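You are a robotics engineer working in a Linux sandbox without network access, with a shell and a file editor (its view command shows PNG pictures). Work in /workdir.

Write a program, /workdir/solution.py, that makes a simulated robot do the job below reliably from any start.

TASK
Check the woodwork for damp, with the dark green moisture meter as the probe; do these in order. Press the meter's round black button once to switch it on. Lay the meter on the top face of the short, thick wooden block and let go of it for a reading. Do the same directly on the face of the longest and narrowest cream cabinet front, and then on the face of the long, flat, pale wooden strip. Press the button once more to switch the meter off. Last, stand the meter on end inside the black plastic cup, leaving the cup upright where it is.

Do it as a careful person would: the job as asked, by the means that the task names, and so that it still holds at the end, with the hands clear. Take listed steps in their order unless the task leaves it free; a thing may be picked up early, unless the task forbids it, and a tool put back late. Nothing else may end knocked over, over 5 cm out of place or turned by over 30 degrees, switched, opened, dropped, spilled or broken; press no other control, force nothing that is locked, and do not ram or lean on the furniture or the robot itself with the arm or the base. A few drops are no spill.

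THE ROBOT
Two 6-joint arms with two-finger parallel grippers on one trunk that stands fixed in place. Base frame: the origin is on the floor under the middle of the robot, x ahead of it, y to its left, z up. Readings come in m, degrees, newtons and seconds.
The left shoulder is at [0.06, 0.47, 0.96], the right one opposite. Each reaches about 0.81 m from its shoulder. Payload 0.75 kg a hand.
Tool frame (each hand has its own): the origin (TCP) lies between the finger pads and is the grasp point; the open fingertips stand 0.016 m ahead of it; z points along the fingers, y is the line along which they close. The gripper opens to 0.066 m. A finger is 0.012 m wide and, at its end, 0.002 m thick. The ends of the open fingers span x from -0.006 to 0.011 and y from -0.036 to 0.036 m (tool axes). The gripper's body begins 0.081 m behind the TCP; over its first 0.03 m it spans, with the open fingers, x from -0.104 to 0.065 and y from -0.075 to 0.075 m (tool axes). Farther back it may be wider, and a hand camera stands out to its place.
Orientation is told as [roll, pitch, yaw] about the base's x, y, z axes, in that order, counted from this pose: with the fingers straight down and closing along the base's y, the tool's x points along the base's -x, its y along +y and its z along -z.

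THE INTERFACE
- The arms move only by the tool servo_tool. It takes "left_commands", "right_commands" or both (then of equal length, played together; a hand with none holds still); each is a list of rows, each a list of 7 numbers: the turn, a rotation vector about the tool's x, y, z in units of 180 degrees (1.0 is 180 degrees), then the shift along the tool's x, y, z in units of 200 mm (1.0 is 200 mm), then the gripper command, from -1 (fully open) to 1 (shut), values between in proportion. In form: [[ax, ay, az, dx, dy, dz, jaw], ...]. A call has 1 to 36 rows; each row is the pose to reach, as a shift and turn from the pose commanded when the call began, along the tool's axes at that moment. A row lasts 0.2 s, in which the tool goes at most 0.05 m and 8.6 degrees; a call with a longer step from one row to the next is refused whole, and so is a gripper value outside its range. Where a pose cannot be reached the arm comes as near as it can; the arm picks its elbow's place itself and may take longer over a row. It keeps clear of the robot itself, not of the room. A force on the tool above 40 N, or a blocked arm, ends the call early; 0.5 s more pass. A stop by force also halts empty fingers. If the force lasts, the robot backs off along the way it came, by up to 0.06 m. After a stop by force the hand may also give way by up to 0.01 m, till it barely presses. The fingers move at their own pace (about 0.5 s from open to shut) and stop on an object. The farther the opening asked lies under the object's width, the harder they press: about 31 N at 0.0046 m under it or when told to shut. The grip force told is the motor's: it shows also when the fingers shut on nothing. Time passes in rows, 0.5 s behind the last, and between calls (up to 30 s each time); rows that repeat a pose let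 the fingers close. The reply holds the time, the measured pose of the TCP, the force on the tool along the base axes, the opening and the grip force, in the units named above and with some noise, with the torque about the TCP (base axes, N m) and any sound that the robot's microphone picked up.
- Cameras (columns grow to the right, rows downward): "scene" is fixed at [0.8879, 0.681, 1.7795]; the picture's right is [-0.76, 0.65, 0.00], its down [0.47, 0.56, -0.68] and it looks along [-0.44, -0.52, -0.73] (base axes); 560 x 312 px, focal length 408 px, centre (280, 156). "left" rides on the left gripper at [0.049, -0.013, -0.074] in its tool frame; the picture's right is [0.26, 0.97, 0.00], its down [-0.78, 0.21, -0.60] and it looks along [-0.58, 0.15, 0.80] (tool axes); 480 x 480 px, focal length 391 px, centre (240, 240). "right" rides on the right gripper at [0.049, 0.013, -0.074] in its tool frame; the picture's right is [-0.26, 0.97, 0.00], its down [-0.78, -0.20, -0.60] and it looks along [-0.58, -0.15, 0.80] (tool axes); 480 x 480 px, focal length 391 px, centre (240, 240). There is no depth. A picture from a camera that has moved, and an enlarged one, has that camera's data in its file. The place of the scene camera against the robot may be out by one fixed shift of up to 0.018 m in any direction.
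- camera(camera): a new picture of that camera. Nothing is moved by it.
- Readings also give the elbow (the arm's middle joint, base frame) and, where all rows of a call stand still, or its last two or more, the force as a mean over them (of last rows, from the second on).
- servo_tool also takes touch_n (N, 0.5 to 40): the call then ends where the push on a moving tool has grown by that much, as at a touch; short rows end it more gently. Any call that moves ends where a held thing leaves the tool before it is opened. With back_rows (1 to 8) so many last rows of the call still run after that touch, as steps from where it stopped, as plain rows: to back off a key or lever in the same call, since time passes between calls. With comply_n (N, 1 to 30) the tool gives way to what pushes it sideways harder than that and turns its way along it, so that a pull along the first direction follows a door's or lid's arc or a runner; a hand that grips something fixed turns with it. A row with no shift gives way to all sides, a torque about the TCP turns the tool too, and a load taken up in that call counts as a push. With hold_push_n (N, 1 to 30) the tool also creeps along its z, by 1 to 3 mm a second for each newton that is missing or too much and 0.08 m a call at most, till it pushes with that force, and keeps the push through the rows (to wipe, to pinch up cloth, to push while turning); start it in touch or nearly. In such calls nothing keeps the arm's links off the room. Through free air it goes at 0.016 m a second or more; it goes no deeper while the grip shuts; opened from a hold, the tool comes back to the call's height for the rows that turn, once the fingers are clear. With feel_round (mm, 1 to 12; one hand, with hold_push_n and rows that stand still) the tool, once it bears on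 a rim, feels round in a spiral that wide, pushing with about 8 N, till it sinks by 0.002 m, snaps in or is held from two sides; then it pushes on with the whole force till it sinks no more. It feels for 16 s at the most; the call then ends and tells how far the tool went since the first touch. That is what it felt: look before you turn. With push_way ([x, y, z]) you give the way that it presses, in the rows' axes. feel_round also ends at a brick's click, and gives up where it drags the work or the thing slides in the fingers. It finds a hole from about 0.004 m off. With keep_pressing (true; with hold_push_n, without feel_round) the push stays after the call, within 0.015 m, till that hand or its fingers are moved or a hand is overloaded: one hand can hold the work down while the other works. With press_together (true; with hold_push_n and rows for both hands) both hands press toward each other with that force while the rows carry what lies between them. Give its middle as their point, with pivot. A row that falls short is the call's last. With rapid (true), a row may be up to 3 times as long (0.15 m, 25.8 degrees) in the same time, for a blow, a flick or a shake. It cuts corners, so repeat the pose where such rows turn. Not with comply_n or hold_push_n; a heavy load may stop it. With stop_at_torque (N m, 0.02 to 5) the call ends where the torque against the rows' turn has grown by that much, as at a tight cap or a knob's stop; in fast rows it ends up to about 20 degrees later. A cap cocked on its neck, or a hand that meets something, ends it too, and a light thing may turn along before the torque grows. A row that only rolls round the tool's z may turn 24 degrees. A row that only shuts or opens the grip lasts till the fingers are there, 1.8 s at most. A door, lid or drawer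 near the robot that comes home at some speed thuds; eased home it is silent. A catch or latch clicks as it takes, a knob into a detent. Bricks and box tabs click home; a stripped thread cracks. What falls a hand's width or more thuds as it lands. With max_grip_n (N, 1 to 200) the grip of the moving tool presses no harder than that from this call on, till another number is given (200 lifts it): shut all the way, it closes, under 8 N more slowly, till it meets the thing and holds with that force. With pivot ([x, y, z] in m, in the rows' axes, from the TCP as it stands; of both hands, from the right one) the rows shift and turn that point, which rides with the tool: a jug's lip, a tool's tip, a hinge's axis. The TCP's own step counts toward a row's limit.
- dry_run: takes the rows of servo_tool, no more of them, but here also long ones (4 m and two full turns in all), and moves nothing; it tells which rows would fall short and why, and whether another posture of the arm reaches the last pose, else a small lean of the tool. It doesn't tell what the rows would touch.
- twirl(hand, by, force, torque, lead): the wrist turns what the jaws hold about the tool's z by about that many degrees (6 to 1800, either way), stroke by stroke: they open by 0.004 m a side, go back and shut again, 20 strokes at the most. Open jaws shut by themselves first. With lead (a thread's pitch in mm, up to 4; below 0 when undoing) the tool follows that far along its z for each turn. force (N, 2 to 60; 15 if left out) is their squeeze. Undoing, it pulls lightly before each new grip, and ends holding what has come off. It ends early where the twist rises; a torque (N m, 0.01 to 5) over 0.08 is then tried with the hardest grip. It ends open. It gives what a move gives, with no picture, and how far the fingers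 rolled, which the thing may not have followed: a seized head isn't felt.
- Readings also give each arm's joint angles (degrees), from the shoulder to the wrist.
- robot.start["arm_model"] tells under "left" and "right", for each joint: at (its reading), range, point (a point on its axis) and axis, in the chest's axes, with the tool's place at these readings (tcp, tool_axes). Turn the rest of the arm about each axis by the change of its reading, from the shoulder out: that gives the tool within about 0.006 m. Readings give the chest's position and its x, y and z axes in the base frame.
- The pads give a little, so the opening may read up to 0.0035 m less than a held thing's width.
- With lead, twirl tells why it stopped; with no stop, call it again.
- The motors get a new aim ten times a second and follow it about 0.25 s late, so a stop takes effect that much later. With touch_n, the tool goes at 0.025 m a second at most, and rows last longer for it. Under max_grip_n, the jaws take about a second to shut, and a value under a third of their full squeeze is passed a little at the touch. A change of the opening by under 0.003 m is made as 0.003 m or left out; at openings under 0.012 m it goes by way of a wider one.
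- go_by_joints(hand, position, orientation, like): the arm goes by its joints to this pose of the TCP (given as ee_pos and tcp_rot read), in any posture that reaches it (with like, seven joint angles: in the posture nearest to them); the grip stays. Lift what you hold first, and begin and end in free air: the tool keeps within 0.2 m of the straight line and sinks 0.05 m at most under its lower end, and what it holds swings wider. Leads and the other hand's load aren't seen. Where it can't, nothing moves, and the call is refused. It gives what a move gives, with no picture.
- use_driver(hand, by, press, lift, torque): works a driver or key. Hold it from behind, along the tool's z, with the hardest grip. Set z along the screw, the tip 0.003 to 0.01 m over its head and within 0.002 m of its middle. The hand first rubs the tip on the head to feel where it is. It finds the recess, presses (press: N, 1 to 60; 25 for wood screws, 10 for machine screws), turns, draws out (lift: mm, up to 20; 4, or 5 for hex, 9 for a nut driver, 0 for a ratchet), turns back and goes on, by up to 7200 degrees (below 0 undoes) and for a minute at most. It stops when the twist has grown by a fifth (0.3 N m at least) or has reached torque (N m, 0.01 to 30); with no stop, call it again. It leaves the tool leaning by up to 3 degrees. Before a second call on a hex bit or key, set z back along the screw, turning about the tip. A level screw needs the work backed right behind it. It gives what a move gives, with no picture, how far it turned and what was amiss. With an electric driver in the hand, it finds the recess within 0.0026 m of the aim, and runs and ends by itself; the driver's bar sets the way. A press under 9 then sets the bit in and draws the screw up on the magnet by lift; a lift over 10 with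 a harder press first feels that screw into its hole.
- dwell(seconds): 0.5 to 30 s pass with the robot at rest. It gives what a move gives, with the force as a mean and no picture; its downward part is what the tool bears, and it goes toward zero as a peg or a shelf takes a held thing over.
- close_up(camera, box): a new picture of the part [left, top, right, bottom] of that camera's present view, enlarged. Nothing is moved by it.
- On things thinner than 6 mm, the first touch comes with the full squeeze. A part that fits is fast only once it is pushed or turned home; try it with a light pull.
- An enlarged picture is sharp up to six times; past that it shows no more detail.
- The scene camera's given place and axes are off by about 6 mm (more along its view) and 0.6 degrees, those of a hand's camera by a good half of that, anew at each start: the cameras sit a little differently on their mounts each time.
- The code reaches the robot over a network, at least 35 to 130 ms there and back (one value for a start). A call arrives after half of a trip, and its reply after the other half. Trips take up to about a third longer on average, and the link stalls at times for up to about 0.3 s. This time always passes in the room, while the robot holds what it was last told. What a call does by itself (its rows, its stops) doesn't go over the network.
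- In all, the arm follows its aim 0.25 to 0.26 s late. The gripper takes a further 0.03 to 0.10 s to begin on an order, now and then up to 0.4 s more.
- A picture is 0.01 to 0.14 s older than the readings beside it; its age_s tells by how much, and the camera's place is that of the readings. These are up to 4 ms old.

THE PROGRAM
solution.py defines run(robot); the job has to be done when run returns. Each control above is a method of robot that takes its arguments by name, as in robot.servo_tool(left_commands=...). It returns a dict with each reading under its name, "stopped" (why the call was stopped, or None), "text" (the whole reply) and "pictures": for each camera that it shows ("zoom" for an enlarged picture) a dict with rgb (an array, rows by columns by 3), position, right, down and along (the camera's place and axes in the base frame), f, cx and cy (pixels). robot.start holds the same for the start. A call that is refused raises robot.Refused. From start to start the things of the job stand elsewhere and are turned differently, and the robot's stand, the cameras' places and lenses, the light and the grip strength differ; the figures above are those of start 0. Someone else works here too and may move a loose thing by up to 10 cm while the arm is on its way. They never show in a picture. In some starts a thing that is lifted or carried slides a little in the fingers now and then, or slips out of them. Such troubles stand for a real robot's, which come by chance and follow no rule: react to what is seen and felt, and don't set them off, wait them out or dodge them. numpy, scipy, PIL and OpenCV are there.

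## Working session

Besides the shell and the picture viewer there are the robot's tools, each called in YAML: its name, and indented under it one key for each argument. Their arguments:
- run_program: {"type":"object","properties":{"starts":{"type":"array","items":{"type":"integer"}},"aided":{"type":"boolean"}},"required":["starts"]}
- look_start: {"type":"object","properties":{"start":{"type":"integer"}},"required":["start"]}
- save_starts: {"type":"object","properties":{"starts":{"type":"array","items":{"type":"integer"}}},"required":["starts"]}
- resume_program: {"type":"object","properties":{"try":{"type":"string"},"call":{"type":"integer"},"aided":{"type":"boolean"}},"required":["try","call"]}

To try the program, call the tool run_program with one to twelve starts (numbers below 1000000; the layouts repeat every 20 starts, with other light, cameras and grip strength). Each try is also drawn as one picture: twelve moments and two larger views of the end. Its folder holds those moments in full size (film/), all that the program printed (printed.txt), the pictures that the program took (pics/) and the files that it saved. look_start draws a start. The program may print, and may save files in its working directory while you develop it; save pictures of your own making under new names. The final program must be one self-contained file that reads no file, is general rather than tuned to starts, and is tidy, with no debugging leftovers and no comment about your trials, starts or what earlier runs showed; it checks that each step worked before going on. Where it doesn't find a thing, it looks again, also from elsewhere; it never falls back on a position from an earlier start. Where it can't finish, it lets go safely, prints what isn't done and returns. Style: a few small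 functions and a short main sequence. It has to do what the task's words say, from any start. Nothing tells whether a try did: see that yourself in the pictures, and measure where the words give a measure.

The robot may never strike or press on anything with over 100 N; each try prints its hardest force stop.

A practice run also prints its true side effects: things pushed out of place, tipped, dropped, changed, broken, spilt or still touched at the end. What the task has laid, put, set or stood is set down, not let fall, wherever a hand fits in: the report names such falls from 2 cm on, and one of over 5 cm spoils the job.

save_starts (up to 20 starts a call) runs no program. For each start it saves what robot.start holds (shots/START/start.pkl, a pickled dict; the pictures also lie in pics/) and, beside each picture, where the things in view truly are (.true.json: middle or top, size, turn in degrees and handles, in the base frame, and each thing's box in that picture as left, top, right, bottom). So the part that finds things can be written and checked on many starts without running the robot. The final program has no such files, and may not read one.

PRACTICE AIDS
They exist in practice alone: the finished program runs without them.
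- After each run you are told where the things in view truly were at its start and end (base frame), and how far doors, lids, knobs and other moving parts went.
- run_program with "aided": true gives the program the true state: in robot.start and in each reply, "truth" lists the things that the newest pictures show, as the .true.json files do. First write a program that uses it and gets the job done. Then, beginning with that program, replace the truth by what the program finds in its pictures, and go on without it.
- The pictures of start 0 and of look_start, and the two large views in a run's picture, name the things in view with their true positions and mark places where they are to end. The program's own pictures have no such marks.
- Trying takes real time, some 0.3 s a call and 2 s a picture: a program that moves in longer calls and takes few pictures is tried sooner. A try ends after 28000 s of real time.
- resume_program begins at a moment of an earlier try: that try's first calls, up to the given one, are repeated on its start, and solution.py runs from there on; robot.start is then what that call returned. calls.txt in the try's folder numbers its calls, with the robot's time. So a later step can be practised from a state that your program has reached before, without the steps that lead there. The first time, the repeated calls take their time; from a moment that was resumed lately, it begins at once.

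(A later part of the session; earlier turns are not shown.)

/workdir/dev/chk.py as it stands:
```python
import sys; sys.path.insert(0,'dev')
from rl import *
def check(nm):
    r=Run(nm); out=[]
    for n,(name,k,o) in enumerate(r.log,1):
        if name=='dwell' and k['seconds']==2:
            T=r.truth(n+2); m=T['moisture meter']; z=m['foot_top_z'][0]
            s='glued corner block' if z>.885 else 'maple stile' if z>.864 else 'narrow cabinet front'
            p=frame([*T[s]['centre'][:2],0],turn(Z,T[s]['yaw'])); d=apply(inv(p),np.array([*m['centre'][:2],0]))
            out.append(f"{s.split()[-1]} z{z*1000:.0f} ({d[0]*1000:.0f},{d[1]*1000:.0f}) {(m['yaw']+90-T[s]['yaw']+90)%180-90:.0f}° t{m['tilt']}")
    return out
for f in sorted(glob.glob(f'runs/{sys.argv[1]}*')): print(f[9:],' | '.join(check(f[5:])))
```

run_program:
  starts: [189,200,201,202,203,204,205,206,207,208,209,210]
  aided: true

```text
start 189: the program ran to its end; ended at 469 s after 273 calls; force stops 0; side effects: none; picture: runs/031_start189/film.png
truly, at the start (base frame, m): moisture meter button middle [0.452, -0.257, 0.889], slid to -0.0 (shut 0.0, open 0.004); moisture meter middle [0.466, -0.253, 0.871], turned -72.0 degrees; glued corner block middle [0.695, -0.244, 0.877], turned 128.0 degrees; narrow cabinet front middle [0.405, 0.228, 0.848], turned 88.0 degrees; maple stile middle [0.418, 0.08, 0.859], turned 89.0 degrees; black plastic cup middle [0.555, -0.129, 0.887], turned 90.0 degrees; right hinge arm middle [0.316, -0.289, 0.89], turned to -0.0 degrees (shut 0.0, open 80.0); short cabinet front middle [0.471, 0.142, 0.829], turned 89.0 degrees
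truly, at the end (base frame, m): moisture meter button middle [0.537, -0.13, 0.917], slid to -0.0 (shut 0.0, open 0.004); moisture meter middle [0.554, -0.13, 0.903], turned 89.0 degrees; glued corner block middle [0.695, -0.244, 0.877], turned 128.0 degrees; narrow cabinet front middle [0.405, 0.228, 0.848], turned 88.0 degrees; maple stile middle [0.418, 0.08, 0.859], turned 89.0 degrees; black plastic cup middle [0.554, -0.129, 0.887], turned 90.0 degrees; right hinge arm middle [0.316, -0.289, 0.89], turned to -0.0 degrees (shut 0.0, open 80.0); left hinge arm middle [0.32, -0.67, 0.89], turned to -0.0 degrees (shut 0.0, open 80.0); plain cabinet front middle [0.526, -0.505, 0.829], turned 89.0 degrees; hinged cabinet front middle [0.553, -0.485, 0.85], turned 91.0 degrees
truly, parts that move: moisture meter button slides from 0 (shut) to 4 (open) mm: -0 at the start, -0 to -0 on the way, -0 at the end; right hinge arm turns from 0 (shut) to 80 (open) degrees: -0 at the start, -0 to -0 on the way, -0 at the end; left hinge arm turns from 0 (shut) to 80 (open) degrees: -0 at the start, -0 to -0 on the way, -0 at the end

start 200: the program ran to its end; ended at 467 s after 273 calls; force stops 0; side effects: none; picture: runs/031_start200/film.png
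truly, at the start (base frame, m): moisture meter button middle [0.445, -0.248, 0.889], slid to -0.0 (shut 0.0, open 0.004); moisture meter middle [0.457, -0.256, 0.871], turned -123.0 degrees; glued corner block middle [0.682, -0.27, 0.877], turned -12.0 degrees; narrow cabinet front middle [0.405, 0.228, 0.848], turned 88.0 degrees; maple stile middle [0.418, 0.08, 0.859], turned 89.0 degrees; black plastic cup middle [0.555, -0.129, 0.887], turned 90.0 degrees; right hinge arm middle [0.316, -0.289, 0.89], turned to -0.0 degrees (shut 0.0, open 80.0); short cabinet front middle [0.471, 0.142, 0.829], turned 89.0 degrees
truly, at the end (base frame, m): moisture meter button middle [0.54, -0.128, 0.917], slid to -0.0 (shut 0.0, open 0.004); moisture meter middle [0.558, -0.128, 0.903], turned 90.0 degrees; glued corner block middle [0.682, -0.27, 0.877], turned -11.0 degrees; narrow cabinet front middle [0.405, 0.228, 0.848], turned 88.0 degrees; maple stile middle [0.418, 0.08, 0.859], turned 89.0 degrees; black plastic cup middle [0.556, -0.128, 0.887], turned 90.0 degrees; right hinge arm middle [0.316, -0.289, 0.89], turned to -0.0 degrees (shut 0.0, open 80.0); left hinge arm middle [0.32, -0.67, 0.89], turned to -0.0 degrees (shut 0.0, open 80.0); plain cabinet front middle [0.526, -0.505, 0.829], turned 89.0 degrees; hinged cabinet front middle [0.553, -0.485, 0.85], turned 91.0 degrees
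truly, parts that move: moisture meter button slides from 0 (shut) to 4 (open) mm: -0 at the start, -0 to -0 on the way, -0 at the end; right hinge arm turns from 0 (shut) to 80 (open) degrees: -0 at the start, -0 to -0 on the way, -0 at the end; left hinge arm turns from 0 (shut) to 80 (open) degrees: -0 at the start, -0 to -0 on the way, -0 at the end

start 201: the program ran to its end; ended at 474 s after 280 calls; force stops 0; side effects: none; picture: runs/031_start201/film.png
truly, at the start (base frame, m): moisture meter button middle [0.409, -0.375, 0.889], slid to -0.0 (shut 0.0, open 0.004); moisture meter middle [0.423, -0.377, 0.871], turned -97.0 degrees; glued corner block middle [0.681, -0.377, 0.877], turned -21.0 degrees; narrow cabinet front middle [0.405, 0.078, 0.848], turned 88.0 degrees; maple stile middle [0.418, -0.07, 0.859], turned 89.0 degrees; black plastic cup middle [0.555, -0.279, 0.887], turned 90.0 degrees; right hinge arm middle [0.316, -0.439, 0.89], turned to -0.0 degrees (shut 0.0, open 80.0)
truly, at the end (base frame, m): moisture meter button middle [0.547, -0.294, 0.917], slid to -0.0 (shut 0.0, open 0.004); moisture meter middle [0.556, -0.279, 0.903], turned 149.0 degrees; glued corner block middle [0.681, -0.377, 0.877], turned -21.0 degrees; narrow cabinet front middle [0.405, 0.078, 0.848], turned 88.0 degrees; maple stile middle [0.418, -0.07, 0.859], turned 89.0 degrees; black plastic cup middle [0.556, -0.279, 0.887], turned 90.0 degrees; right hinge arm middle [0.316, -0.439, 0.89], turned to -0.0 degrees (shut 0.0, open 80.0); left hinge arm middle [0.32, -0.82, 0.89], turned to -0.0 degrees (shut 0.0, open 80.0)
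truly, parts that move: moisture meter button slides from 0 (shut) to 4 (open) mm: -0 at the start, -0 to -0 on the way, -0 at the end; right hinge arm turns from 0 (shut) to 80 (open) degrees: -0 at the start, -0 to -0 on the way, -0 at the end; left hinge arm turns from 0 (shut) to 80 (open) degrees: -0 at the start, -0 to -0 on the way, -0 at the end

start 202: the program ran to its end; ended at 445 s after 267 calls; force stops 0; side effects: none; picture: runs/031_start202/film.png
truly, at the start (base frame, m): moisture meter button middle [0.598, -0.352, 0.889], slid to -0.0 (shut 0.0, open 0.004); moisture meter middle [0.584, -0.352, 0.871], turned 89.0 degrees; glued corner block middle [0.731, -0.353, 0.877], turned -73.0 degrees; narrow cabinet front middle [0.405, 0.128, 0.848], turned 88.0 degrees; maple stile middle [0.418, -0.02, 0.859], turned 89.0 degrees; black plastic cup middle [0.555, -0.229, 0.887], turned 90.0 degrees; right hinge arm middle [0.316, -0.389, 0.89], turned to -0.0 degrees (shut 0.0, open 80.0)
truly, at the end (base frame, m): moisture meter button middle [0.541, -0.222, 0.889], slid to -0.0 (shut 0.0, open 0.004); moisture meter middle [0.555, -0.233, 0.903], turned -130.0 degrees; glued corner block middle [0.731, -0.353, 0.877], turned -73.0 degrees; narrow cabinet front middle [0.405, 0.128, 0.848], turned 88.0 degrees; maple stile middle [0.416, -0.019, 0.859], turned 88.0 degrees; black plastic cup middle [0.555, -0.233, 0.887], turned 90.0 degrees; right hinge arm middle [0.316, -0.389, 0.89], turned to -0.0 degrees (shut 0.0, open 80.0); left hinge arm middle [0.32, -0.77, 0.89], turned to -0.0 degrees (shut 0.0, open 80.0); hinged cabinet front middle [0.553, -0.585, 0.85], turned 91.0 degrees; plain cabinet front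 middle [0.526, -0.605, 0.829], turned 89.0 degrees
truly, parts that move: moisture meter button slides from 0 (shut) to 4 (open) mm: -0 at the start, -0 to -0 on the way, -0 at the end; right hinge arm turns from 0 (shut) to 80 (open) degrees: -0 at the start, -0 to -0 on the way, -0 at the end; left hinge arm turns from 0 (shut) to 80 (open) degrees: -0 at the start, -0 to -0 on the way, -0 at the end

start 203: the program ran to its end; ended at 583 s after 339 calls; force stops 0; side effects: none; picture: runs/031_start203/film.png
truly, at the start (base frame, m): moisture meter button middle [0.606, -0.287, 0.889], slid to -0.0 (shut 0.0, open 0.004); moisture meter middle [0.62, -0.289, 0.871], turned -97.0 degrees; glued corner block middle [0.73, -0.3, 0.877], turned -94.0 degrees; narrow cabinet front middle [0.455, 0.178, 0.848], turned 88.0 degrees; maple stile middle [0.468, 0.03, 0.859], turned 89.0 degrees; black plastic cup middle [0.605, -0.179, 0.887], turned 90.0 degrees; left hinge arm middle [0.37, -0.72, 0.89], turned to -0.0 degrees (shut 0.0, open 80.0)
truly, at the end (base frame, m): moisture meter button middle [0.598, -0.193, 0.917], slid to -0.0 (shut 0.0, open 0.004); moisture meter middle [0.607, -0.177, 0.903], turned 149.0 degrees; glued corner block middle [0.73, -0.3, 0.877], turned -94.0 degrees; narrow cabinet front middle [0.455, 0.178, 0.848], turned 88.0 degrees; maple stile middle [0.468, 0.03, 0.859], turned 89.0 degrees; black plastic cup middle [0.607, -0.178, 0.887], turned 91.0 degrees; right hinge arm middle [0.366, -0.339, 0.89], turned to -0.0 degrees (shut 0.0, open 80.0); left hinge arm middle [0.37, -0.72, 0.89], turned to -0.0 degrees (shut 0.0, open 80.0)
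truly, parts that move: moisture meter button slides from 0 (shut) to 4 (open) mm: -0 at the start, -0 to -0 on the way, -0 at the end; left hinge arm turns from 0 (shut) to 80 (open) degrees: -0 at the start, -0 to -0 on the way, -0 at the end; right hinge arm turns from 0 (shut) to 80 (open) degrees: -0 at the start, -0 to -0 on the way, -0 at the end
[128 247s] MISHAP the meter does not lie well on the block

start 204: the program ran to its end; ended at 454 s after 276 calls; force stops 0; side effects: none; picture: runs/031_start204/film.png
truly, at the start (base frame, m): moisture meter button middle [0.595, -0.361, 0.889], slid to -0.0 (shut 0.0, open 0.004); moisture meter middle [0.582, -0.356, 0.871], turned 69.0 degrees; glued corner block middle [0.727, -0.327, 0.877], turned 4.0 degrees; narrow cabinet front middle [0.405, 0.128, 0.848], turned 88.0 degrees; maple stile middle [0.418, -0.02, 0.859], turned 89.0 degrees; black plastic cup middle [0.555, -0.229, 0.887], turned 90.0 degrees; right hinge arm middle [0.316, -0.389, 0.89], turned to -0.0 degrees (shut 0.0, open 80.0)
truly, at the end (base frame, m): moisture meter button middle [0.542, -0.219, 0.889], slid to -0.0 (shut 0.0, open 0.004); moisture meter middle [0.556, -0.231, 0.903], turned -130.0 degrees; glued corner block middle [0.727, -0.327, 0.877], turned 4.0 degrees; narrow cabinet front middle [0.405, 0.128, 0.848], turned 88.0 degrees; maple stile middle [0.419, -0.019, 0.859], turned 89.0 degrees; black plastic cup middle [0.556, -0.231, 0.887], turned 89.0 degrees; right hinge arm middle [0.316, -0.389, 0.89], turned to -0.0 degrees (shut 0.0, open 80.0); left hinge arm middle [0.32, -0.77, 0.89], turned to -0.0 degrees (shut 0.0, open 80.0); hinged cabinet front middle [0.553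, -0.585, 0.85], turned 91.0 degrees
truly, parts that move: moisture meter button slides from 0 (shut) to 4 (open) mm: -0 at the start, -0 to -0 on the way, -0 at the end; right hinge arm turns from 0 (shut) to 80 (open) degrees: -0 at the start, -0 to -0 on the way, -0 at the end; left hinge arm turns from 0 (shut) to 80 (open) degrees: -0 at the start, -0 to -0 on the way, -0 at the end

start 205: the program ran to its end; ended at 574 s after 332 calls; force stops 0; side effects: none; picture: runs/031_start205/film.png
truly, at the start (base frame, m): moisture meter button middle [0.443, -0.235, 0.889], slid to -0.0 (shut 0.0, open 0.004); moisture meter middle [0.456, -0.229, 0.871], turned -65.0 degrees; glued corner block middle [0.663, -0.247, 0.877], turned 124.0 degrees; narrow cabinet front middle [0.455, 0.228, 0.848], turned 88.0 degrees; maple stile middle [0.468, 0.08, 0.859], turned 89.0 degrees; black plastic cup middle [0.605, -0.129, 0.887], turned 90.0 degrees; right hinge arm middle [0.366, -0.289, 0.89], turned to -0.0 degrees (shut 0.0, open 80.0); short cabinet front middle [0.521, 0.142, 0.829], turned 89.0 degrees
truly, at the end (base frame, m): moisture meter button middle [0.587, -0.128, 0.917], slid to -0.0 (shut 0.0, open 0.004); moisture meter middle [0.604, -0.128, 0.903], turned 90.0 degrees; glued corner block middle [0.663, -0.247, 0.877], turned 124.0 degrees; narrow cabinet front middle [0.455, 0.228, 0.848], turned 88.0 degrees; maple stile middle [0.468, 0.08, 0.859], turned 89.0 degrees; black plastic cup middle [0.605, -0.129, 0.887], turned 90.0 degrees; right hinge arm middle [0.366, -0.289, 0.89], turned to -0.0 degrees (shut 0.0, open 80.0); left hinge arm middle [0.37, -0.67, 0.89], turned to -0.0 degrees (shut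 0.0, open 80.0)
truly, parts that move: moisture meter button slides from 0 (shut) to 4 (open) mm: -0 at the start, -0 to 1.1 on the way, -0 at the end; right hinge arm turns from 0 (shut) to 80 (open) degrees: -0 at the start, -0 to -0 on the way, -0 at the end; left hinge arm turns from 0 (shut) to 80 (open) degrees: -0 at the start, -0 to -0 on the way, -0 at the end
[82 169s] MISHAP the meter slipped from the fingers

start 206: the program ran to its end; ended at 476 s after 268 calls; force stops 0; side effects: none; picture: runs/031_start206/film.png
truly, at the start (base frame, m): moisture meter button middle [0.394, -0.344, 0.889], slid to -0.0 (shut 0.0, open 0.004); moisture meter middle [0.404, -0.354, 0.871], turned -136.0 degrees; glued corner block middle [0.723, -0.318, 0.877], turned 152.0 degrees; narrow cabinet front middle [0.405, 0.128, 0.848], turned 88.0 degrees; maple stile middle [0.418, -0.019, 0.859], turned 89.0 degrees; black plastic cup middle [0.555, -0.228, 0.887], turned 90.0 degrees; right hinge arm middle [0.317, -0.389, 0.89], turned to -0.0 degrees (shut 0.0, open 80.0)
truly, at the end (base frame, m): moisture meter button middle [0.542, -0.219, 0.889], slid to -0.0 (shut 0.0, open 0.004); moisture meter middle [0.556, -0.23, 0.903], turned -129.0 degrees; glued corner block middle [0.723, -0.318, 0.877], turned 152.0 degrees; narrow cabinet front middle [0.405, 0.128, 0.848], turned 88.0 degrees; maple stile middle [0.418, -0.019, 0.859], turned 89.0 degrees; black plastic cup middle [0.555, -0.23, 0.887], turned 90.0 degrees; right hinge arm middle [0.317, -0.389, 0.89], turned to -0.0 degrees (shut 0.0, open 80.0); left hinge arm middle [0.321, -0.77, 0.89], turned to -0.0 degrees (shut 0.0, open 80.0); hinged cabinet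 front middle [0.553, -0.585, 0.85], turned 91.0 degrees; plain cabinet front middle [0.526, -0.605, 0.829], turned 89.0 degrees
truly, parts that move: moisture meter button slides from 0 (shut) to 4 (open) mm: -0 at the start, -0 to -0 on the way, -0 at the end; right hinge arm turns from 0 (shut) to 80 (open) degrees: -0 at the start, -0 to -0 on the way, -0 at the end; left hinge arm turns from 0 (shut) to 80 (open) degrees: -0 at the start, -0 to -0 on the way, -0 at the end

start 207: the program ran to its end; ended at 477 s after 268 calls; force stops 0; side effects: none; picture: runs/031_start207/film.png
truly, at the start (base frame, m): moisture meter button middle [0.465, -0.211, 0.889], slid to -0.0 (shut 0.0, open 0.004); moisture meter middle [0.466, -0.225, 0.871], turned -176.0 degrees; glued corner block middle [0.646, -0.255, 0.877], turned 87.0 degrees; narrow cabinet front middle [0.405, 0.228, 0.848], turned 88.0 degrees; maple stile middle [0.418, 0.08, 0.859], turned 89.0 degrees; black plastic cup middle [0.555, -0.129, 0.887], turned 90.0 degrees; right hinge arm middle [0.316, -0.289, 0.89], turned to -0.0 degrees (shut 0.0, open 80.0); short cabinet front middle [0.471, 0.142, 0.829], turned 89.0 degrees
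truly, at the end (base frame, m): moisture meter button middle [0.539, -0.125, 0.889], slid to -0.0 (shut 0.0, open 0.004); moisture meter middle [0.556, -0.131, 0.903], turned -110.0 degrees; glued corner block middle [0.646, -0.255, 0.877], turned 87.0 degrees; narrow cabinet front middle [0.405, 0.228, 0.848], turned 88.0 degrees; maple stile middle [0.418, 0.08, 0.859], turned 89.0 degrees; black plastic cup middle [0.555, -0.13, 0.887], turned 90.0 degrees; right hinge arm middle [0.316, -0.289, 0.89], turned to -0.0 degrees (shut 0.0, open 80.0); left hinge arm middle [0.32, -0.67, 0.89], turned to -0.0 degrees (shut 0.0, open 80.0); plain cabinet front middle [0.526, -0.505, 0.829], turned 89.0 degrees; hinged cabinet front middle [0.553, -0.485, 0.85], turned 91.0 degrees
truly, parts that move: moisture meter button slides from 0 (shut) to 4 (open) mm: -0 at the start, -0 to -0 on the way, -0 at the end; right hinge arm turns from 0 (shut) to 80 (open) degrees: -0 at the start, -0 to -0 on the way, -0 at the end; left hinge arm turns from 0 (shut) to 80 (open) degrees: -0 at the start, -0 to -0 on the way, -0 at the end

start 208: the program ran to its end; ended at 462 s after 272 calls; force stops 0; side effects: none; picture: runs/031_start208/film.png
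truly, at the start (base frame, m): moisture meter button middle [0.399, -0.315, 0.89], slid to -0.0 (shut 0.0, open 0.004); moisture meter middle [0.39, -0.327, 0.873], turned 142.0 degrees; glued corner block middle [0.646, -0.375, 0.877], turned 161.0 degrees; narrow cabinet front middle [0.405, 0.128, 0.848], turned 88.0 degrees; maple stile middle [0.418, -0.02, 0.859], turned 89.0 degrees; black plastic cup middle [0.555, -0.229, 0.887], turned 90.0 degrees; right hinge arm middle [0.316, -0.389, 0.89], turned to -0.0 degrees (shut 0.0, open 80.0)
truly, at the end (base frame, m): moisture meter button middle [0.544, -0.247, 0.917], slid to -0.0 (shut 0.0, open 0.004); moisture meter middle [0.553, -0.231, 0.903], turned 150.0 degrees; glued corner block middle [0.646, -0.375, 0.877], turned 161.0 degrees; narrow cabinet front middle [0.405, 0.128, 0.848], turned 88.0 degrees; maple stile middle [0.417, -0.02, 0.859], turned 89.0 degrees; black plastic cup middle [0.553, -0.231, 0.887], turned 91.0 degrees; right hinge arm middle [0.316, -0.389, 0.89], turned to -0.0 degrees (shut 0.0, open 80.0); left hinge arm middle [0.32, -0.77, 0.89], turned to -0.0 degrees (shut 0.0, open 80.0); hinged cabinet front middle [0.553, -0.585, 0.85], turned 91.0 degrees; plain cabinet front middle [0.526, -0.605, 0.829], turned 89.0 degrees
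truly, parts that move: moisture meter button slides from 0 (shut) to 4 (open) mm: -0 at the start, -0 to -0 on the way, -0 at the end; right hinge arm turns from 0 (shut) to 80 (open) degrees: -0 at the start, -0 to -0 on the way, -0 at the end; left hinge arm turns from 0 (shut) to 80 (open) degrees: -0 at the start, -0 to -0 on the way, -0 at the end

start 209: the program ran to its end; ended at 473 s after 278 calls; force stops 0; side effects: none; picture: runs/031_start209/film.png
truly, at the start (base frame, m): moisture meter button middle [0.452, -0.257, 0.889], slid to -0.0 (shut 0.0, open 0.004); moisture meter middle [0.466, -0.253, 0.871], turned -72.0 degrees; glued corner block middle [0.695, -0.244, 0.877], turned 128.0 degrees; narrow cabinet front middle [0.405, 0.228, 0.848], turned 88.0 degrees; maple stile middle [0.418, 0.08, 0.859], turned 89.0 degrees; black plastic cup middle [0.555, -0.129, 0.887], turned 90.0 degrees; right hinge arm middle [0.316, -0.289, 0.89], turned to -0.0 degrees (shut 0.0, open 80.0); short cabinet front middle [0.471, 0.142, 0.829], turned 89.0 degrees
truly, at the end (base frame, m): moisture meter button middle [0.539, -0.127, 0.917], slid to -0.0 (shut 0.0, open 0.004); moisture meter middle [0.557, -0.127, 0.903], turned 91.0 degrees; glued corner block middle [0.695, -0.244, 0.877], turned 128.0 degrees; narrow cabinet front middle [0.405, 0.228, 0.848], turned 88.0 degrees; maple stile middle [0.418, 0.08, 0.859], turned 89.0 degrees; black plastic cup middle [0.556, -0.128, 0.887], turned 90.0 degrees; right hinge arm middle [0.316, -0.289, 0.89], turned to -0.0 degrees (shut 0.0, open 80.0); left hinge arm middle [0.32, -0.67, 0.89], turned to -0.0 degrees (shut 0.0, open 80.0); plain cabinet front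 middle [0.526, -0.505, 0.829], turned 89.0 degrees; hinged cabinet front middle [0.553, -0.485, 0.85], turned 91.0 degrees
truly, parts that move: moisture meter button slides from 0 (shut) to 4 (open) mm: -0 at the start, -0 to -0 on the way, -0 at the end; right hinge arm turns from 0 (shut) to 80 (open) degrees: -0 at the start, -0 to -0 on the way, -0 at the end; left hinge arm turns from 0 (shut) to 80 (open) degrees: -0 at the start, -0 to -0 on the way, -0 at the end
[140 260s] MISHAP the meter is not where it was

start 210: the program ran to its end; ended at 489 s after 275 calls; force stops 0; side effects: none; picture: runs/031_start210/film.png
truly, at the start (base frame, m): moisture meter button middle [0.438, -0.228, 0.889], slid to -0.0 (shut 0.0, open 0.004); moisture meter middle [0.452, -0.232, 0.871], turned -108.0 degrees; glued corner block middle [0.744, -0.269, 0.877], turned 25.0 degrees; narrow cabinet front middle [0.455, 0.228, 0.848], turned 88.0 degrees; maple stile middle [0.468, 0.08, 0.859], turned 89.0 degrees; black plastic cup middle [0.605, -0.129, 0.887], turned 90.0 degrees; right hinge arm middle [0.366, -0.289, 0.89], turned to -0.0 degrees (shut 0.0, open 80.0); short cabinet front middle [0.521, 0.142, 0.829], turned 89.0 degrees
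truly, at the end (base frame, m): moisture meter button middle [0.587, -0.129, 0.917], slid to -0.0 (shut 0.0, open 0.004); moisture meter middle [0.605, -0.129, 0.903], turned 90.0 degrees; glued corner block middle [0.744, -0.269, 0.877], turned 25.0 degrees; narrow cabinet front middle [0.455, 0.228, 0.848], turned 88.0 degrees; maple stile middle [0.467, 0.08, 0.859], turned 89.0 degrees; black plastic cup middle [0.605, -0.129, 0.887], turned 90.0 degrees; right hinge arm middle [0.366, -0.289, 0.89], turned to -0.0 degrees (shut 0.0, open 80.0); left hinge arm middle [0.37, -0.67, 0.89], turned to -0.0 degrees (shut 0.0, open 80.0)
truly, parts that move: moisture meter button slides from 0 (shut) to 4 (open) mm: -0 at the start, -0 to -0 on the way, -0 at the end; right hinge arm turns from 0 (shut) to 80 (open) degrees: -0 at the start, -0 to -0 on the way, -0 at the end; left hinge arm turns from 0 (shut) to 80 (open) degrees: -0 at the start, -0 to -0 on the way, -0 at the end
```

```bash
cd /workdir; python3 dev/chk.py 031; for s in 203 205 209; do echo == $s; grep -n -B12 -A8 MISHAP runs/031_start$s/notes.txt | cut -c1-190; done
```

```text
start189 block z896 (-0,3) 75° t0 | front z858 (-221,88) 0° t0 | front z850 (78,-0) 0° t0 | stile z869 (-77,-1) 0° t0
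start200 block z896 (5,-0) 2° t0 | front z858 (-223,84) 0° t0 | front z850 (79,-0) 1° t0 | stile z869 (-74,1) 0° t0
start201 block z896 (3,1) 0° t0 | front z858 (-70,96) 0° t0 | front z850 (71,2) 0° t0 | stile z869 (63,-1) 0° t0
start202 block z896 (0,1) 76° t0 | front z858 (-127,87) -1° t0 | front z850 (78,4) 0° t0 | stile z869 (18,-1) 0° t0
start203 block z896 (-4,3) -47° t0 | block z946 (102,14) -66° t0 | front z858 (-182,96) 1° t0 | front z850 (76,1) 1° t0 | stile z869 (-39,1) 0° t0
start204 block z896 (3,-0) 0° t0 | front z858 (-119,90) 0° t0 | front z850 (79,1) 1° t0 | stile z869 (16,-1) -1° t0
start205 block z896 (0,2) 75° t0 | front z858 (-221,82) 0° t0 | front z850 (75,-1) 0° t0 | stile z869 (-73,1) -1° t0
start206 block z896 (21,-0) 30° t0 | front z858 (-118,92) 0° t0 | front z850 (77,-0) 1° t0 | stile z869 (27,-3) 0° t0
start207 block z896 (16,3) -45° t0 | front z858 (-217,91) -1° t0 | front z850 (77,-0) 0° t0 | stile z869 (-74,1) 0° t0
start208 block z896 (15,-0) 0° t0 | front z858 (-135,91) 1° t0 | front z850 (87,1) 1° t0 | stile z869 (16,-1) 0° t0
start209 block z896 (0,2) 75° t0 | front z858 (-221,87) 0° t0 | front z850 (77,-1) 1° t0 | stile z869 (-76,1) 0° t0
start210 block z896 (17,-1) -28° t0 | front z858 (-235,84) 0° t0 | front z850 (82,1) 1° t0 | stile z869 (-74,-1) 0° t0
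== 203
51-[92 188s] plan right block 23.7 lean 45 tip [ 0.036 -0.     0.009] posture [  0.55  37.81  46.19 -57.8 ]
52-[95 196s]     meter q 0.65 at [ 0.63  -0.289  0.868] yaw 173 err [ 9.3 -0.9 -3.1] -0.2 tilt 0
53-[102 207s] sink 4 [-0.9  1.   0.5] [2.9, 1.1, 5.6]
54-[109 218s] hold 0.82 [0.6 0.4 2.3] [-0.4  0.4 -0.3]
55-[109 218s]     meter q 0.82 at [ 0.737 -0.298  0.961] yaw -136 err [ 9.2  0.2 -1.1] 0.7 tilt 0
56-[115 226s] sink 17 [3.5 1.5 6. ] [10.1, 0.1, 12.6]
57-[124 239s]     meter q 0.45 at [ 0.73  -0.301  0.915] yaw -138 err [-2.6 -4.9  5.5] 2.7 tilt 0
58-[128 247s] rec meter [0.66]
59-[128 247s]     meter q 0.55 at [ 0.737 -0.297  0.92 ] yaw -140 err [ 4.2 -0.7 11.2] 1.1 tilt 0
60-[128 247s] rec meter [0.77 0.79 0.66 0.58 0.51]
61-[128 247s]     meter q 0.76 at [ 0.743 -0.296  0.908] yaw -142 err [ 9.8 -0.5 -1.2] -0.6 tilt 0
62-[128 247s] laid [  7.7   0.8 -12.4]
63:[128 247s] MISHAP the meter does not lie well on the block
64-[133 254s] rec meter [0.78]
65-[133 254s]     meter q 0.74 at [ 0.742 -0.297  0.908] yaw -142 err [ 8.8 -0.6 -1.1] -1.2 tilt 0
66-[135 255s] rec block [0.27]
67-[135 255s]     block q 0.31 at [ 0.753 -0.413  0.888] yaw 100 err [  23.4 -113.    11.2] 14.0 tilt 0
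68-[135 255s] rec block [0.13 0.2  0.27 0.33 0.34]
69-[135 255s]     block q 0.54 at [ 0.744 -0.406  0.917] yaw 94 err [  14.2 -105.8   39.7] 8.3 tilt 0
70-[135 255s] plan right block 42.6 lean 40 tip [ 0.012 -0.     0.009] posture [  0.57  15.5   46.96 -24.45]
71-[138 262s]     meter q 0.78 at [ 0.744 -0.295  0.906] yaw -141 err [10.7  1.  -2.8] -0.3 tilt 0
== 205
29-[63 138s]     meter q 0.73 at [ 0.45  -0.231  0.874] yaw -156 err [-3.9 -1.4  2.9] -1.1 tilt 0
30-[63 138s] display 0.33
31-[63 138s] == the reading on the block
32-[65 140s] rec meter [0.8]
33-[65 140s]     meter q 0.76 at [ 0.45  -0.231  0.874] yaw -156 err [-4.  -1.5  2.9] -1.1 tilt 0
34-[68 144s] rec block [0.67]
35-[68 144s]     block q 0.97 at [ 0.661 -0.247  0.878] yaw 125 err [-2.3  0.   0.9] 0.6 tilt 0
36-[68 144s] plan right block 11.2 lean 20 tip [ 0.024 -0.     0.009] posture [ 0.57 -0.35 64.38  1.01]
37-[71 151s]     meter q 0.70 at [ 0.453 -0.23   0.87 ] yaw -155 err [-0.6 -0.3 -1.5] -0.1 tilt 0
38-[78 161s] sink 4 [ 0.6  0.7 -1.4] [2.6, 0.3, 6.8]
39-[82 169s] STOP stopped in row 11 (right hand): the held thing left the tool; the commanded pose is now the measured
40-[82 169s] heard click, click
41:[82 169s] MISHAP the meter slipped from the fingers
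42-[87 177s] rec meter [0.54]
43-[87 177s]     meter q 0.01 at [ 0.584 -0.305  0.869] yaw -5 err [29.6 -5.4 -8.8] 2.3 tilt 173
44-[87 177s] rec meter [0.58 0.59 0.54 0.47 0.38]
45-[87 177s]     meter q 0.41 at [ 0.556 -0.303  0.867] yaw 174 err [  1.5  -3.2 -11.1] 1.0 tilt 173
46-[87 177s] rec meter [0.58 0.59 0.54 0.47 0.38]
47-[87 177s]     meter q 0.40 at [ 0.556 -0.304  0.866] yaw 174 err [  1.7  -3.8 -11.5] 0.9 tilt 173
48-[87 177s] rec meter [0.55]
49-[87 177s]     meter q 0.53 at [ 0.582 -0.305  0.869] yaw -5 err [28.3 -5.3 -8.8] 2.4 tilt 173
== 209
48-[119 223s] hold 0.82 [3.1 0.  1.7] [ 0.2 -0.6 -0.7]
49-[119 223s]     meter q 0.82 at [0.305 0.007 0.912] yaw -93 err [-1.7  0.1 -1.1] 0.2 tilt 0
50-[125 232s] sink 9 [ 2.2  1.4 -1.4] [0.5, 0.7, 12.7]
51-[133 243s]     meter q 0.64 at [0.309 0.008 0.87 ] yaw -93 err [-1.2 -2.4 -0.8] -0.7 tilt 0
52-[133 243s] laid [ 1.5 -2.3 -1.1]
53-[134 248s] == the reading on its panel
54-[137 253s] rec meter [0.79]
55-[137 253s]     meter q 0.64 at [0.306 0.01  0.87 ] yaw -93 err [-3.9 -0.3 -0.8] -1.4 tilt 0
56-[137 253s] rec meter [0.53 0.75 0.79 0.73 0.62]
57-[137 253s]     meter q 0.66 at [0.306 0.01  0.865] yaw -93 err [-4.3 -0.3 -6.1] -1.4 tilt 0
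58-[137 253s] plan left cabinet front 2.4 lean 0 tip [0.    0.    0.009] posture [ 0.4   0.   57.27 66.56]
59-[140 260s]     meter q 0.51 at [0.307 0.01  0.869] yaw -95 err [-3.2  0.1 -1.8] -3.3 tilt 0
60:[140 260s] MISHAP the meter is not where it was
61-[145 268s] rec meter [0.8]
62-[145 268s]     meter q 0.69 at [0.306 0.01  0.865] yaw -93 err [-4.2  0.2 -6.1] -1.2 tilt 0
63-[145 268s] plan left cabinet front 2.4 lean 0 tip [0.    0.    0.009] posture [ 0.4   0.   57.27 66.56]
64-[148 273s]     meter q 0.69 at [0.306 0.009 0.87 ] yaw -93 err [-4.  -0.5 -0.9] -1.1 tilt 0
65-[154 282s] sink 6 [ 0.8 -0.4  1. ] [1.2, -2.6, 5.7]
66-[161 291s] hold 0.83 [-1.3 -0.1 -0. ] [0.4 0.7 0.1]
67-[161 291s]     meter q 0.83 at [0.409 0.308 0.909] yaw -92 err [-2.2  0.1  0.5] -0.3 tilt 1
68-[168 301s] sink 17 [ 2.4 -1.6 -0.7] [2.3, 0.2, 20.3]
```

```bash
cd /workdir; sed -n 1,130p runs/031_start203/notes.txt | cut -c1-190; ls runs/031_start203/pics | head -80
```

```text
[0 0s] == finding the things
[25 36s] cal left 154 [ 27.  -0.   1. -72.  -3.  -7.  -1.  -3.   0.]
[25 36s] rec strip [0.84]
[25 36s]     strip q 0.75 at [0.467 0.032 0.86 ] yaw 89 err [-1.5  2.1  1.2] -0.3 tilt 0
[27 47s]     cabinet front q 0.83 at [0.453 0.175 0.85 ] yaw 88 err [-1.6 -2.9  2.1] 0.3 tilt 0
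[48 86s] cal right 460 [  1.  -6.  12.  -2. -54.  -7.  -3.   3.  -0.]
[48 86s] rec meter [0.68]
[48 86s]     meter q 0.45 at [ 0.634 -0.291  0.863] yaw 172 err [13.6 -2.4 -7.9] -1.4 tilt 0
[48 86s] rec meter [0.34 0.49 0.68 0.58 0.41]
[48 86s]     meter q 0.67 at [ 0.626 -0.29   0.872] yaw 172 err [ 6.3 -1.2  1.2] -1.2 tilt 0
[48 86s] rec block [0.09]
[48 86s] rec block [0.08 0.09 0.09 0.08 0.06]
[48 86s] rec block [0.08 0.09 0.09 0.08 0.06]
[51 110s] rec block [0.16]
[51 110s]     block q 0.49 at [0.233 0.148 0.869] yaw 90 err [-497.1  447.7   -8. ] 3.8 tilt 0
[51 110s] rec block [0.12 0.14 0.16 0.16 0.14]
[51 110s]     block q 0.44 at [0.231 0.148 0.861] yaw 90 err [-498.5  448.   -15.6] 3.9 tilt 0
[51 110s] rec block [0.12 0.14 0.16 0.16 0.14]
[51 110s]     block q 0.46 at [0.236 0.142 0.878] yaw 91 err [-493.9  442.     1.3] 5.1 tilt 0
[54 115s] rec block [0.12]
[54 115s] rec block [0.09 0.12 0.12 0.14 0.14]
[54 115s] rec block [0.09 0.12 0.12 0.14 0.14]
[62 131s] rec block [0.08]
[62 131s] rec block [0.06 0.06 0.08 0.12 0.16]
[62 131s]     block q 0.44 at [0.24  0.089 0.914] yaw 90 err [-489.6  389.4   37.1] 3.7 tilt 0
[62 131s] rec block [0.06 0.06 0.08 0.12 0.16]
[62 131s]     block q 0.50 at [0.241 0.086 0.918] yaw 86 err [-489.5  385.6   40.7] -0.2 tilt 0
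[69 146s] rec block [0.74]
[69 146s]     block q 0.62 at [ 0.744 -0.302  0.869] yaw 90 err [14.1 -1.5 -8. ] 4.1 tilt 0
[69 146s] rec block [0.56 0.7  0.74 0.69 0.61]
[69 146s]     block q 0.81 at [ 0.736 -0.299  0.888] yaw 89 err [ 5.8  1.3 11.2] 3.5 tilt 0
[69 146s] rec cup [0.54]
[69 146s]     cup q 0.38 at [ 0.61  -0.183  0.897] yaw 27 err [ 5.1 -4.  10.3] 26.6 tilt 0
[69 146s] rec cup [0.42 0.6  0.54 0.36 0.23]
[69 146s]     cup q 0.73 at [ 0.615 -0.179  0.886] yaw 35 err [ 9.5  0.5 -1.2] 34.7 tilt 0
[69 146s] == switching the meter on
[72 158s] rec meter [0.72]
[72 158s]     meter q 0.70 at [ 0.628 -0.288  0.872] yaw 172 err [7.9 0.5 1.3] -1.2 tilt 0
[72 158s] display 0.97
[76 165s]     meter q 0.64 at [ 0.628 -0.29   0.869] yaw 173 err [ 7.9 -1.3 -2.2] -0.0 tilt 0
[81 174s] sink 2 [-0.1 -0.8 17.8] [5.7, 1.1, 5.9]
[82 176s] heard click
[86 183s] rec meter [0.74]
[86 183s]     meter q 0.75 at [ 0.631 -0.288  0.869] yaw 172 err [ 9.8 -0.4 -2.2] -0.7 tilt 0
[86 183s] display 0.43
[86 183s] == the reading on the block
[89 185s] rec meter [0.77]
[89 185s]     meter q 0.72 at [ 0.63  -0.288  0.869] yaw 172 err [ 9.3 -0.5 -2.2] -0.6 tilt 0
[92 188s] rec block [0.67]
[92 188s]     block q 0.79 at [ 0.735 -0.297  0.888] yaw 89 err [ 5.1  2.7 11.3] 2.6 tilt 0
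[92 188s] plan right block 23.7 lean 45 tip [ 0.036 -0.     0.009] posture [  0.55  37.81  46.19 -57.8 ]
[95 196s]     meter q 0.65 at [ 0.63  -0.289  0.868] yaw 173 err [ 9.3 -0.9 -3.1] -0.2 tilt 0
[102 207s] sink 4 [-0.9  1.   0.5] [2.9, 1.1, 5.6]
[109 218s] hold 0.82 [0.6 0.4 2.3] [-0.4  0.4 -0.3]
[109 218s]     meter q 0.82 at [ 0.737 -0.298  0.961] yaw -136 err [ 9.2  0.2 -1.1] 0.7 tilt 0
[115 226s] sink 17 [3.5 1.5 6. ] [10.1, 0.1, 12.6]
[124 239s]     meter q 0.45 at [ 0.73  -0.301  0.915] yaw -138 err [-2.6 -4.9  5.5] 2.7 tilt 0
[128 247s] rec meter [0.66]
[128 247s]     meter q 0.55 at [ 0.737 -0.297  0.92 ] yaw -140 err [ 4.2 -0.7 11.2] 1.1 tilt 0
[128 247s] rec meter [0.77 0.79 0.66 0.58 0.51]
[128 247s]     meter q 0.76 at [ 0.743 -0.296  0.908] yaw -142 err [ 9.8 -0.5 -1.2] -0.6 tilt 0
[128 247s] laid [  7.7   0.8 -12.4]
[128 247s] MISHAP the meter does not lie well on the block
[133 254s] rec meter [0.78]
[133 254s]     meter q 0.74 at [ 0.742 -0.297  0.908] yaw -142 err [ 8.8 -0.6 -1.1] -1.2 tilt 0
[135 255s] rec block [0.27]
[135 255s]     block q 0.31 at [ 0.753 -0.413  0.888] yaw 100 err [  23.4 -113.    11.2] 14.0 tilt 0
[135 255s] rec block [0.13 0.2  0.27 0.33 0.34]
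[135 255s]     block q 0.54 at [ 0.744 -0.406  0.917] yaw 94 err [  14.2 -105.8   39.7] 8.3 tilt 0
[135 255s] plan right block 42.6 lean 40 tip [ 0.012 -0.     0.009] posture [  0.57  15.5   46.96 -24.45]
[138 262s]     meter q 0.78 at [ 0.744 -0.295  0.906] yaw -141 err [10.7  1.  -2.8] -0.3 tilt 0
[144 272s] sink 1 [-0.2  0.1  0.3] [4.6, 1.0, 4.9]
[150 279s] hold 0.71 [ 0.9 -0.   2.7] [ 0.   0.2 -0.8]
[150 279s]     meter q 0.71 at [ 0.741 -0.407  0.997] yaw -161 err [ 8.5 -0.2 -0.9] -1.1 tilt 1
[158 291s] sink 43 [2.3 1.5 9.8] [8.0, -0.5, 12.6]
[166 303s]     meter q 0.66 at [ 0.746 -0.403  0.957] yaw -161 err [ 9.5 -0.5 -2. ] -0.5 tilt 0
[166 303s] laid [2.2 2.4 8.3]
[166 303s] == the reading on the cabinet front
[169 310s] rec meter [0.76]
[169 310s]     meter q 0.84 at [ 0.746 -0.404  0.957] yaw -160 err [ 8.7 -1.  -1.9] 0.2 tilt 0
[169 310s] plan right cabinet front 70.1 lean 45 tip [0.    0.    0.009] posture [  0.44  60.56  32.26 -87.95]
[172 317s]     meter q 0.71 at [ 0.747 -0.403  0.957] yaw -160 err [ 9.7  0.2 -2. ] -0.3 tilt 0
[178 326s] sink 6 [-0.4  0.6 -1.2] [3.1, 0.7, 5.8]
[185 339s] hold 0.72 [0.6 0.1 0.9] [ 0.2  0.8 -0.4]
[185 339s]     meter q 0.72 at [0.36  0.001 0.917] yaw -92 err [ 9.1 -0.  -0.1] -0.7 tilt 0
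[192 348s] sink 10 [ 1.8  0.7 -2. ] [-0.1, -1.7, 12.1]
[200 360s]     meter q 0.65 at [ 0.362 -0.005  0.87 ] yaw -92 err [ 9.1 -4.5 -1.1] -1.0 tilt 0
[200 360s] laid [ 1.6 -3.3 -2.7]
[201 366s] == the reading on its panel
[204 372s] rec meter [0.78]
[204 372s]     meter q 0.75 at [0.35  0.001 0.87 ] yaw -92 err [-2.8  1.7 -1.2] -0.8 tilt 0
[204 372s] plan left cabinet front 2.4 lean 0 tip [0.    0.    0.009] posture [ 0.47 -0.   64.08 62.76]
[207 377s]     meter q 0.76 at [ 0.351 -0.     0.869] yaw -91 err [-2.3  0.8 -1.8] 0.1 tilt 0
[213 386s] sink 3 [ 0.6  0.3 -0.4] [2.6, -4.6, 5.6]
[219 394s] hold 0.87 [-1.5  0.   4.3] [-0.2  0.5 -0.4]
[219 394s]     meter q 0.87 at [0.456 0.256 0.924] yaw -93 err [-1.   1.9  1.4] -0.1 tilt 3
[228 407s] sink 26 [ 0.7  0.2 -0.7] [4.5, -2.4, 19.4]
[236 418s]     meter q 0.77 at [0.455 0.255 0.862] yaw -91 err [-1.5  0.7 -0.6] -0.4 tilt 0
[236 418s] laid [-0.3 -0.4 -2.1]
[236 418s] == the reading on the strip
[239 422s] rec meter [0.8]
[239 422s]     meter q 0.73 at [0.455 0.255 0.862] yaw -92 err [-1.8  0.6 -0.6] -0.8 tilt 0
[242 427s] rec strip [0.84]
[242 427s]     strip q 0.97 at [0.466 0.025 0.86 ] yaw 89 err [-2.1 -5.3  1.3] -0.4 tilt 0
[242 427s] plan left strip 64.0 lean 25 tip [0.    0.    0.009] posture [  0.57 -19.94  66.64  53.16]
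[245 433s]     meter q 0.81 at [0.456 0.254 0.863] yaw -91 err [-1.3  0.2  0. ] -0.2 tilt 0
[251 442s] sink 2 [-0.  -0.9 -1.3] [1.3, 1.2, 6.2]
[258 451s] hold 0.83 [ 0.3 -0.2  0.6] [-0.3 -1.4 -0.4]
[258 451s]     meter q 0.83 at [ 0.464 -0.006  0.923] yaw -92 err [-2.5  0.6  2.1] -0.8 tilt 0
[264 460s] sink 12 [-0.1 -3.7  1.6] [14.3, -12.5, 14.9]
[272 471s]     meter q 0.72 at [ 0.464 -0.007  0.884] yaw -91 err [-1.8  1.6  2.2] 0.4 tilt 0
[272 471s] laid [-1.  -2.1  1.3]
[274 477s] == switching the meter off
[277 482s] rec meter [0.74]
[277 482s]     meter q 0.71 at [ 0.476 -0.01   0.884] yaw -91 err [ 9.7 -0.7  2.2] 0.2 tilt 0
[277 482s] display 0.4
[280 488s]     meter q 0.74 at [ 0.475 -0.009  0.88 ] yaw -91 err [ 9.  -0.  -1.8] 0.1 tilt 0
[284 496s] sink -4 [-0.7 -0.2 13.3] [7.5, 9.3, 5.2]
[285 498s] heard click
[290 506s] rec meter [0.77]
[290 506s]     meter q 0.68 at [ 0.477 -0.009  0.88 ] yaw -91 err [ 9.5 -0.6 -1.8] -0.4 tilt 0
[290 506s] display 0.97
[290 506s] == standing the meter in the cup
[293 510s] rec cup [0.71]
[293 510s]     cup q 0.96 at [ 0.615 -0.178  0.886] yaw -158 err [ 9.9  0.6 -1. ] 22.5 tilt 0
[293 510s] green 0.0038546019
[296 514s] rec meter [0.8]
[296 514s]     meter q 0.70 at [ 0.477 -0.009  0.88 ] yaw -91 err [10.  -0.5 -1.8] -0.1 tilt 0
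[299 517s] rec cup [0.73]
[299 517s]     cup q 0.94 at [ 0.615 -0.178  0.886] yaw 0 err [ 9.7  0.7 -0.8] 0.5 tilt 0
000_left.json
000_left.png
000_right.json
000_right.png
000_scene.json
000_scene.png
001_scene.json
001_scene.png
004_scene.json
004_scene.png
008_left.json
008_left.png
011_left.json
011_left.png
015_left.json
015_left.png
018_left.json
018_left.png
022_left.json
022_left.png
025_left.json
025_left.png
029_left.json
029_left.png
032_scene.json
032_scene.png
036_right.json
036_right.png
040_right.json
040_right.png
043_right.json
043_right.png
047_right.json
047_right.png
050_right.json
050_right.png
054_right.json
054_right.png
057_right.json
057_right.png
061_right.json
061_right.png
065_right.json
065_right.png
069_scene.json
069_scene.png
071_scene.json
071_scene.png
074_right.json
074_right.png
077_scene.json
077_scene.png
079_scene.json
079_scene.png
082_right.json
082_right.png
086_right.json
086_right.png
090_right.json
090_right.png
102_right.json
102_right.png
105_right.json
105_right.png
109_right.json
109_right.png
112_right.json
112_right.png
128_right.json
128_right.png
145_right.json
145_right.png
149_right.json
149_right.png
155_right.json
155_right.png
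157_right.json
157_right.png
160_right.json
160_right.png
```

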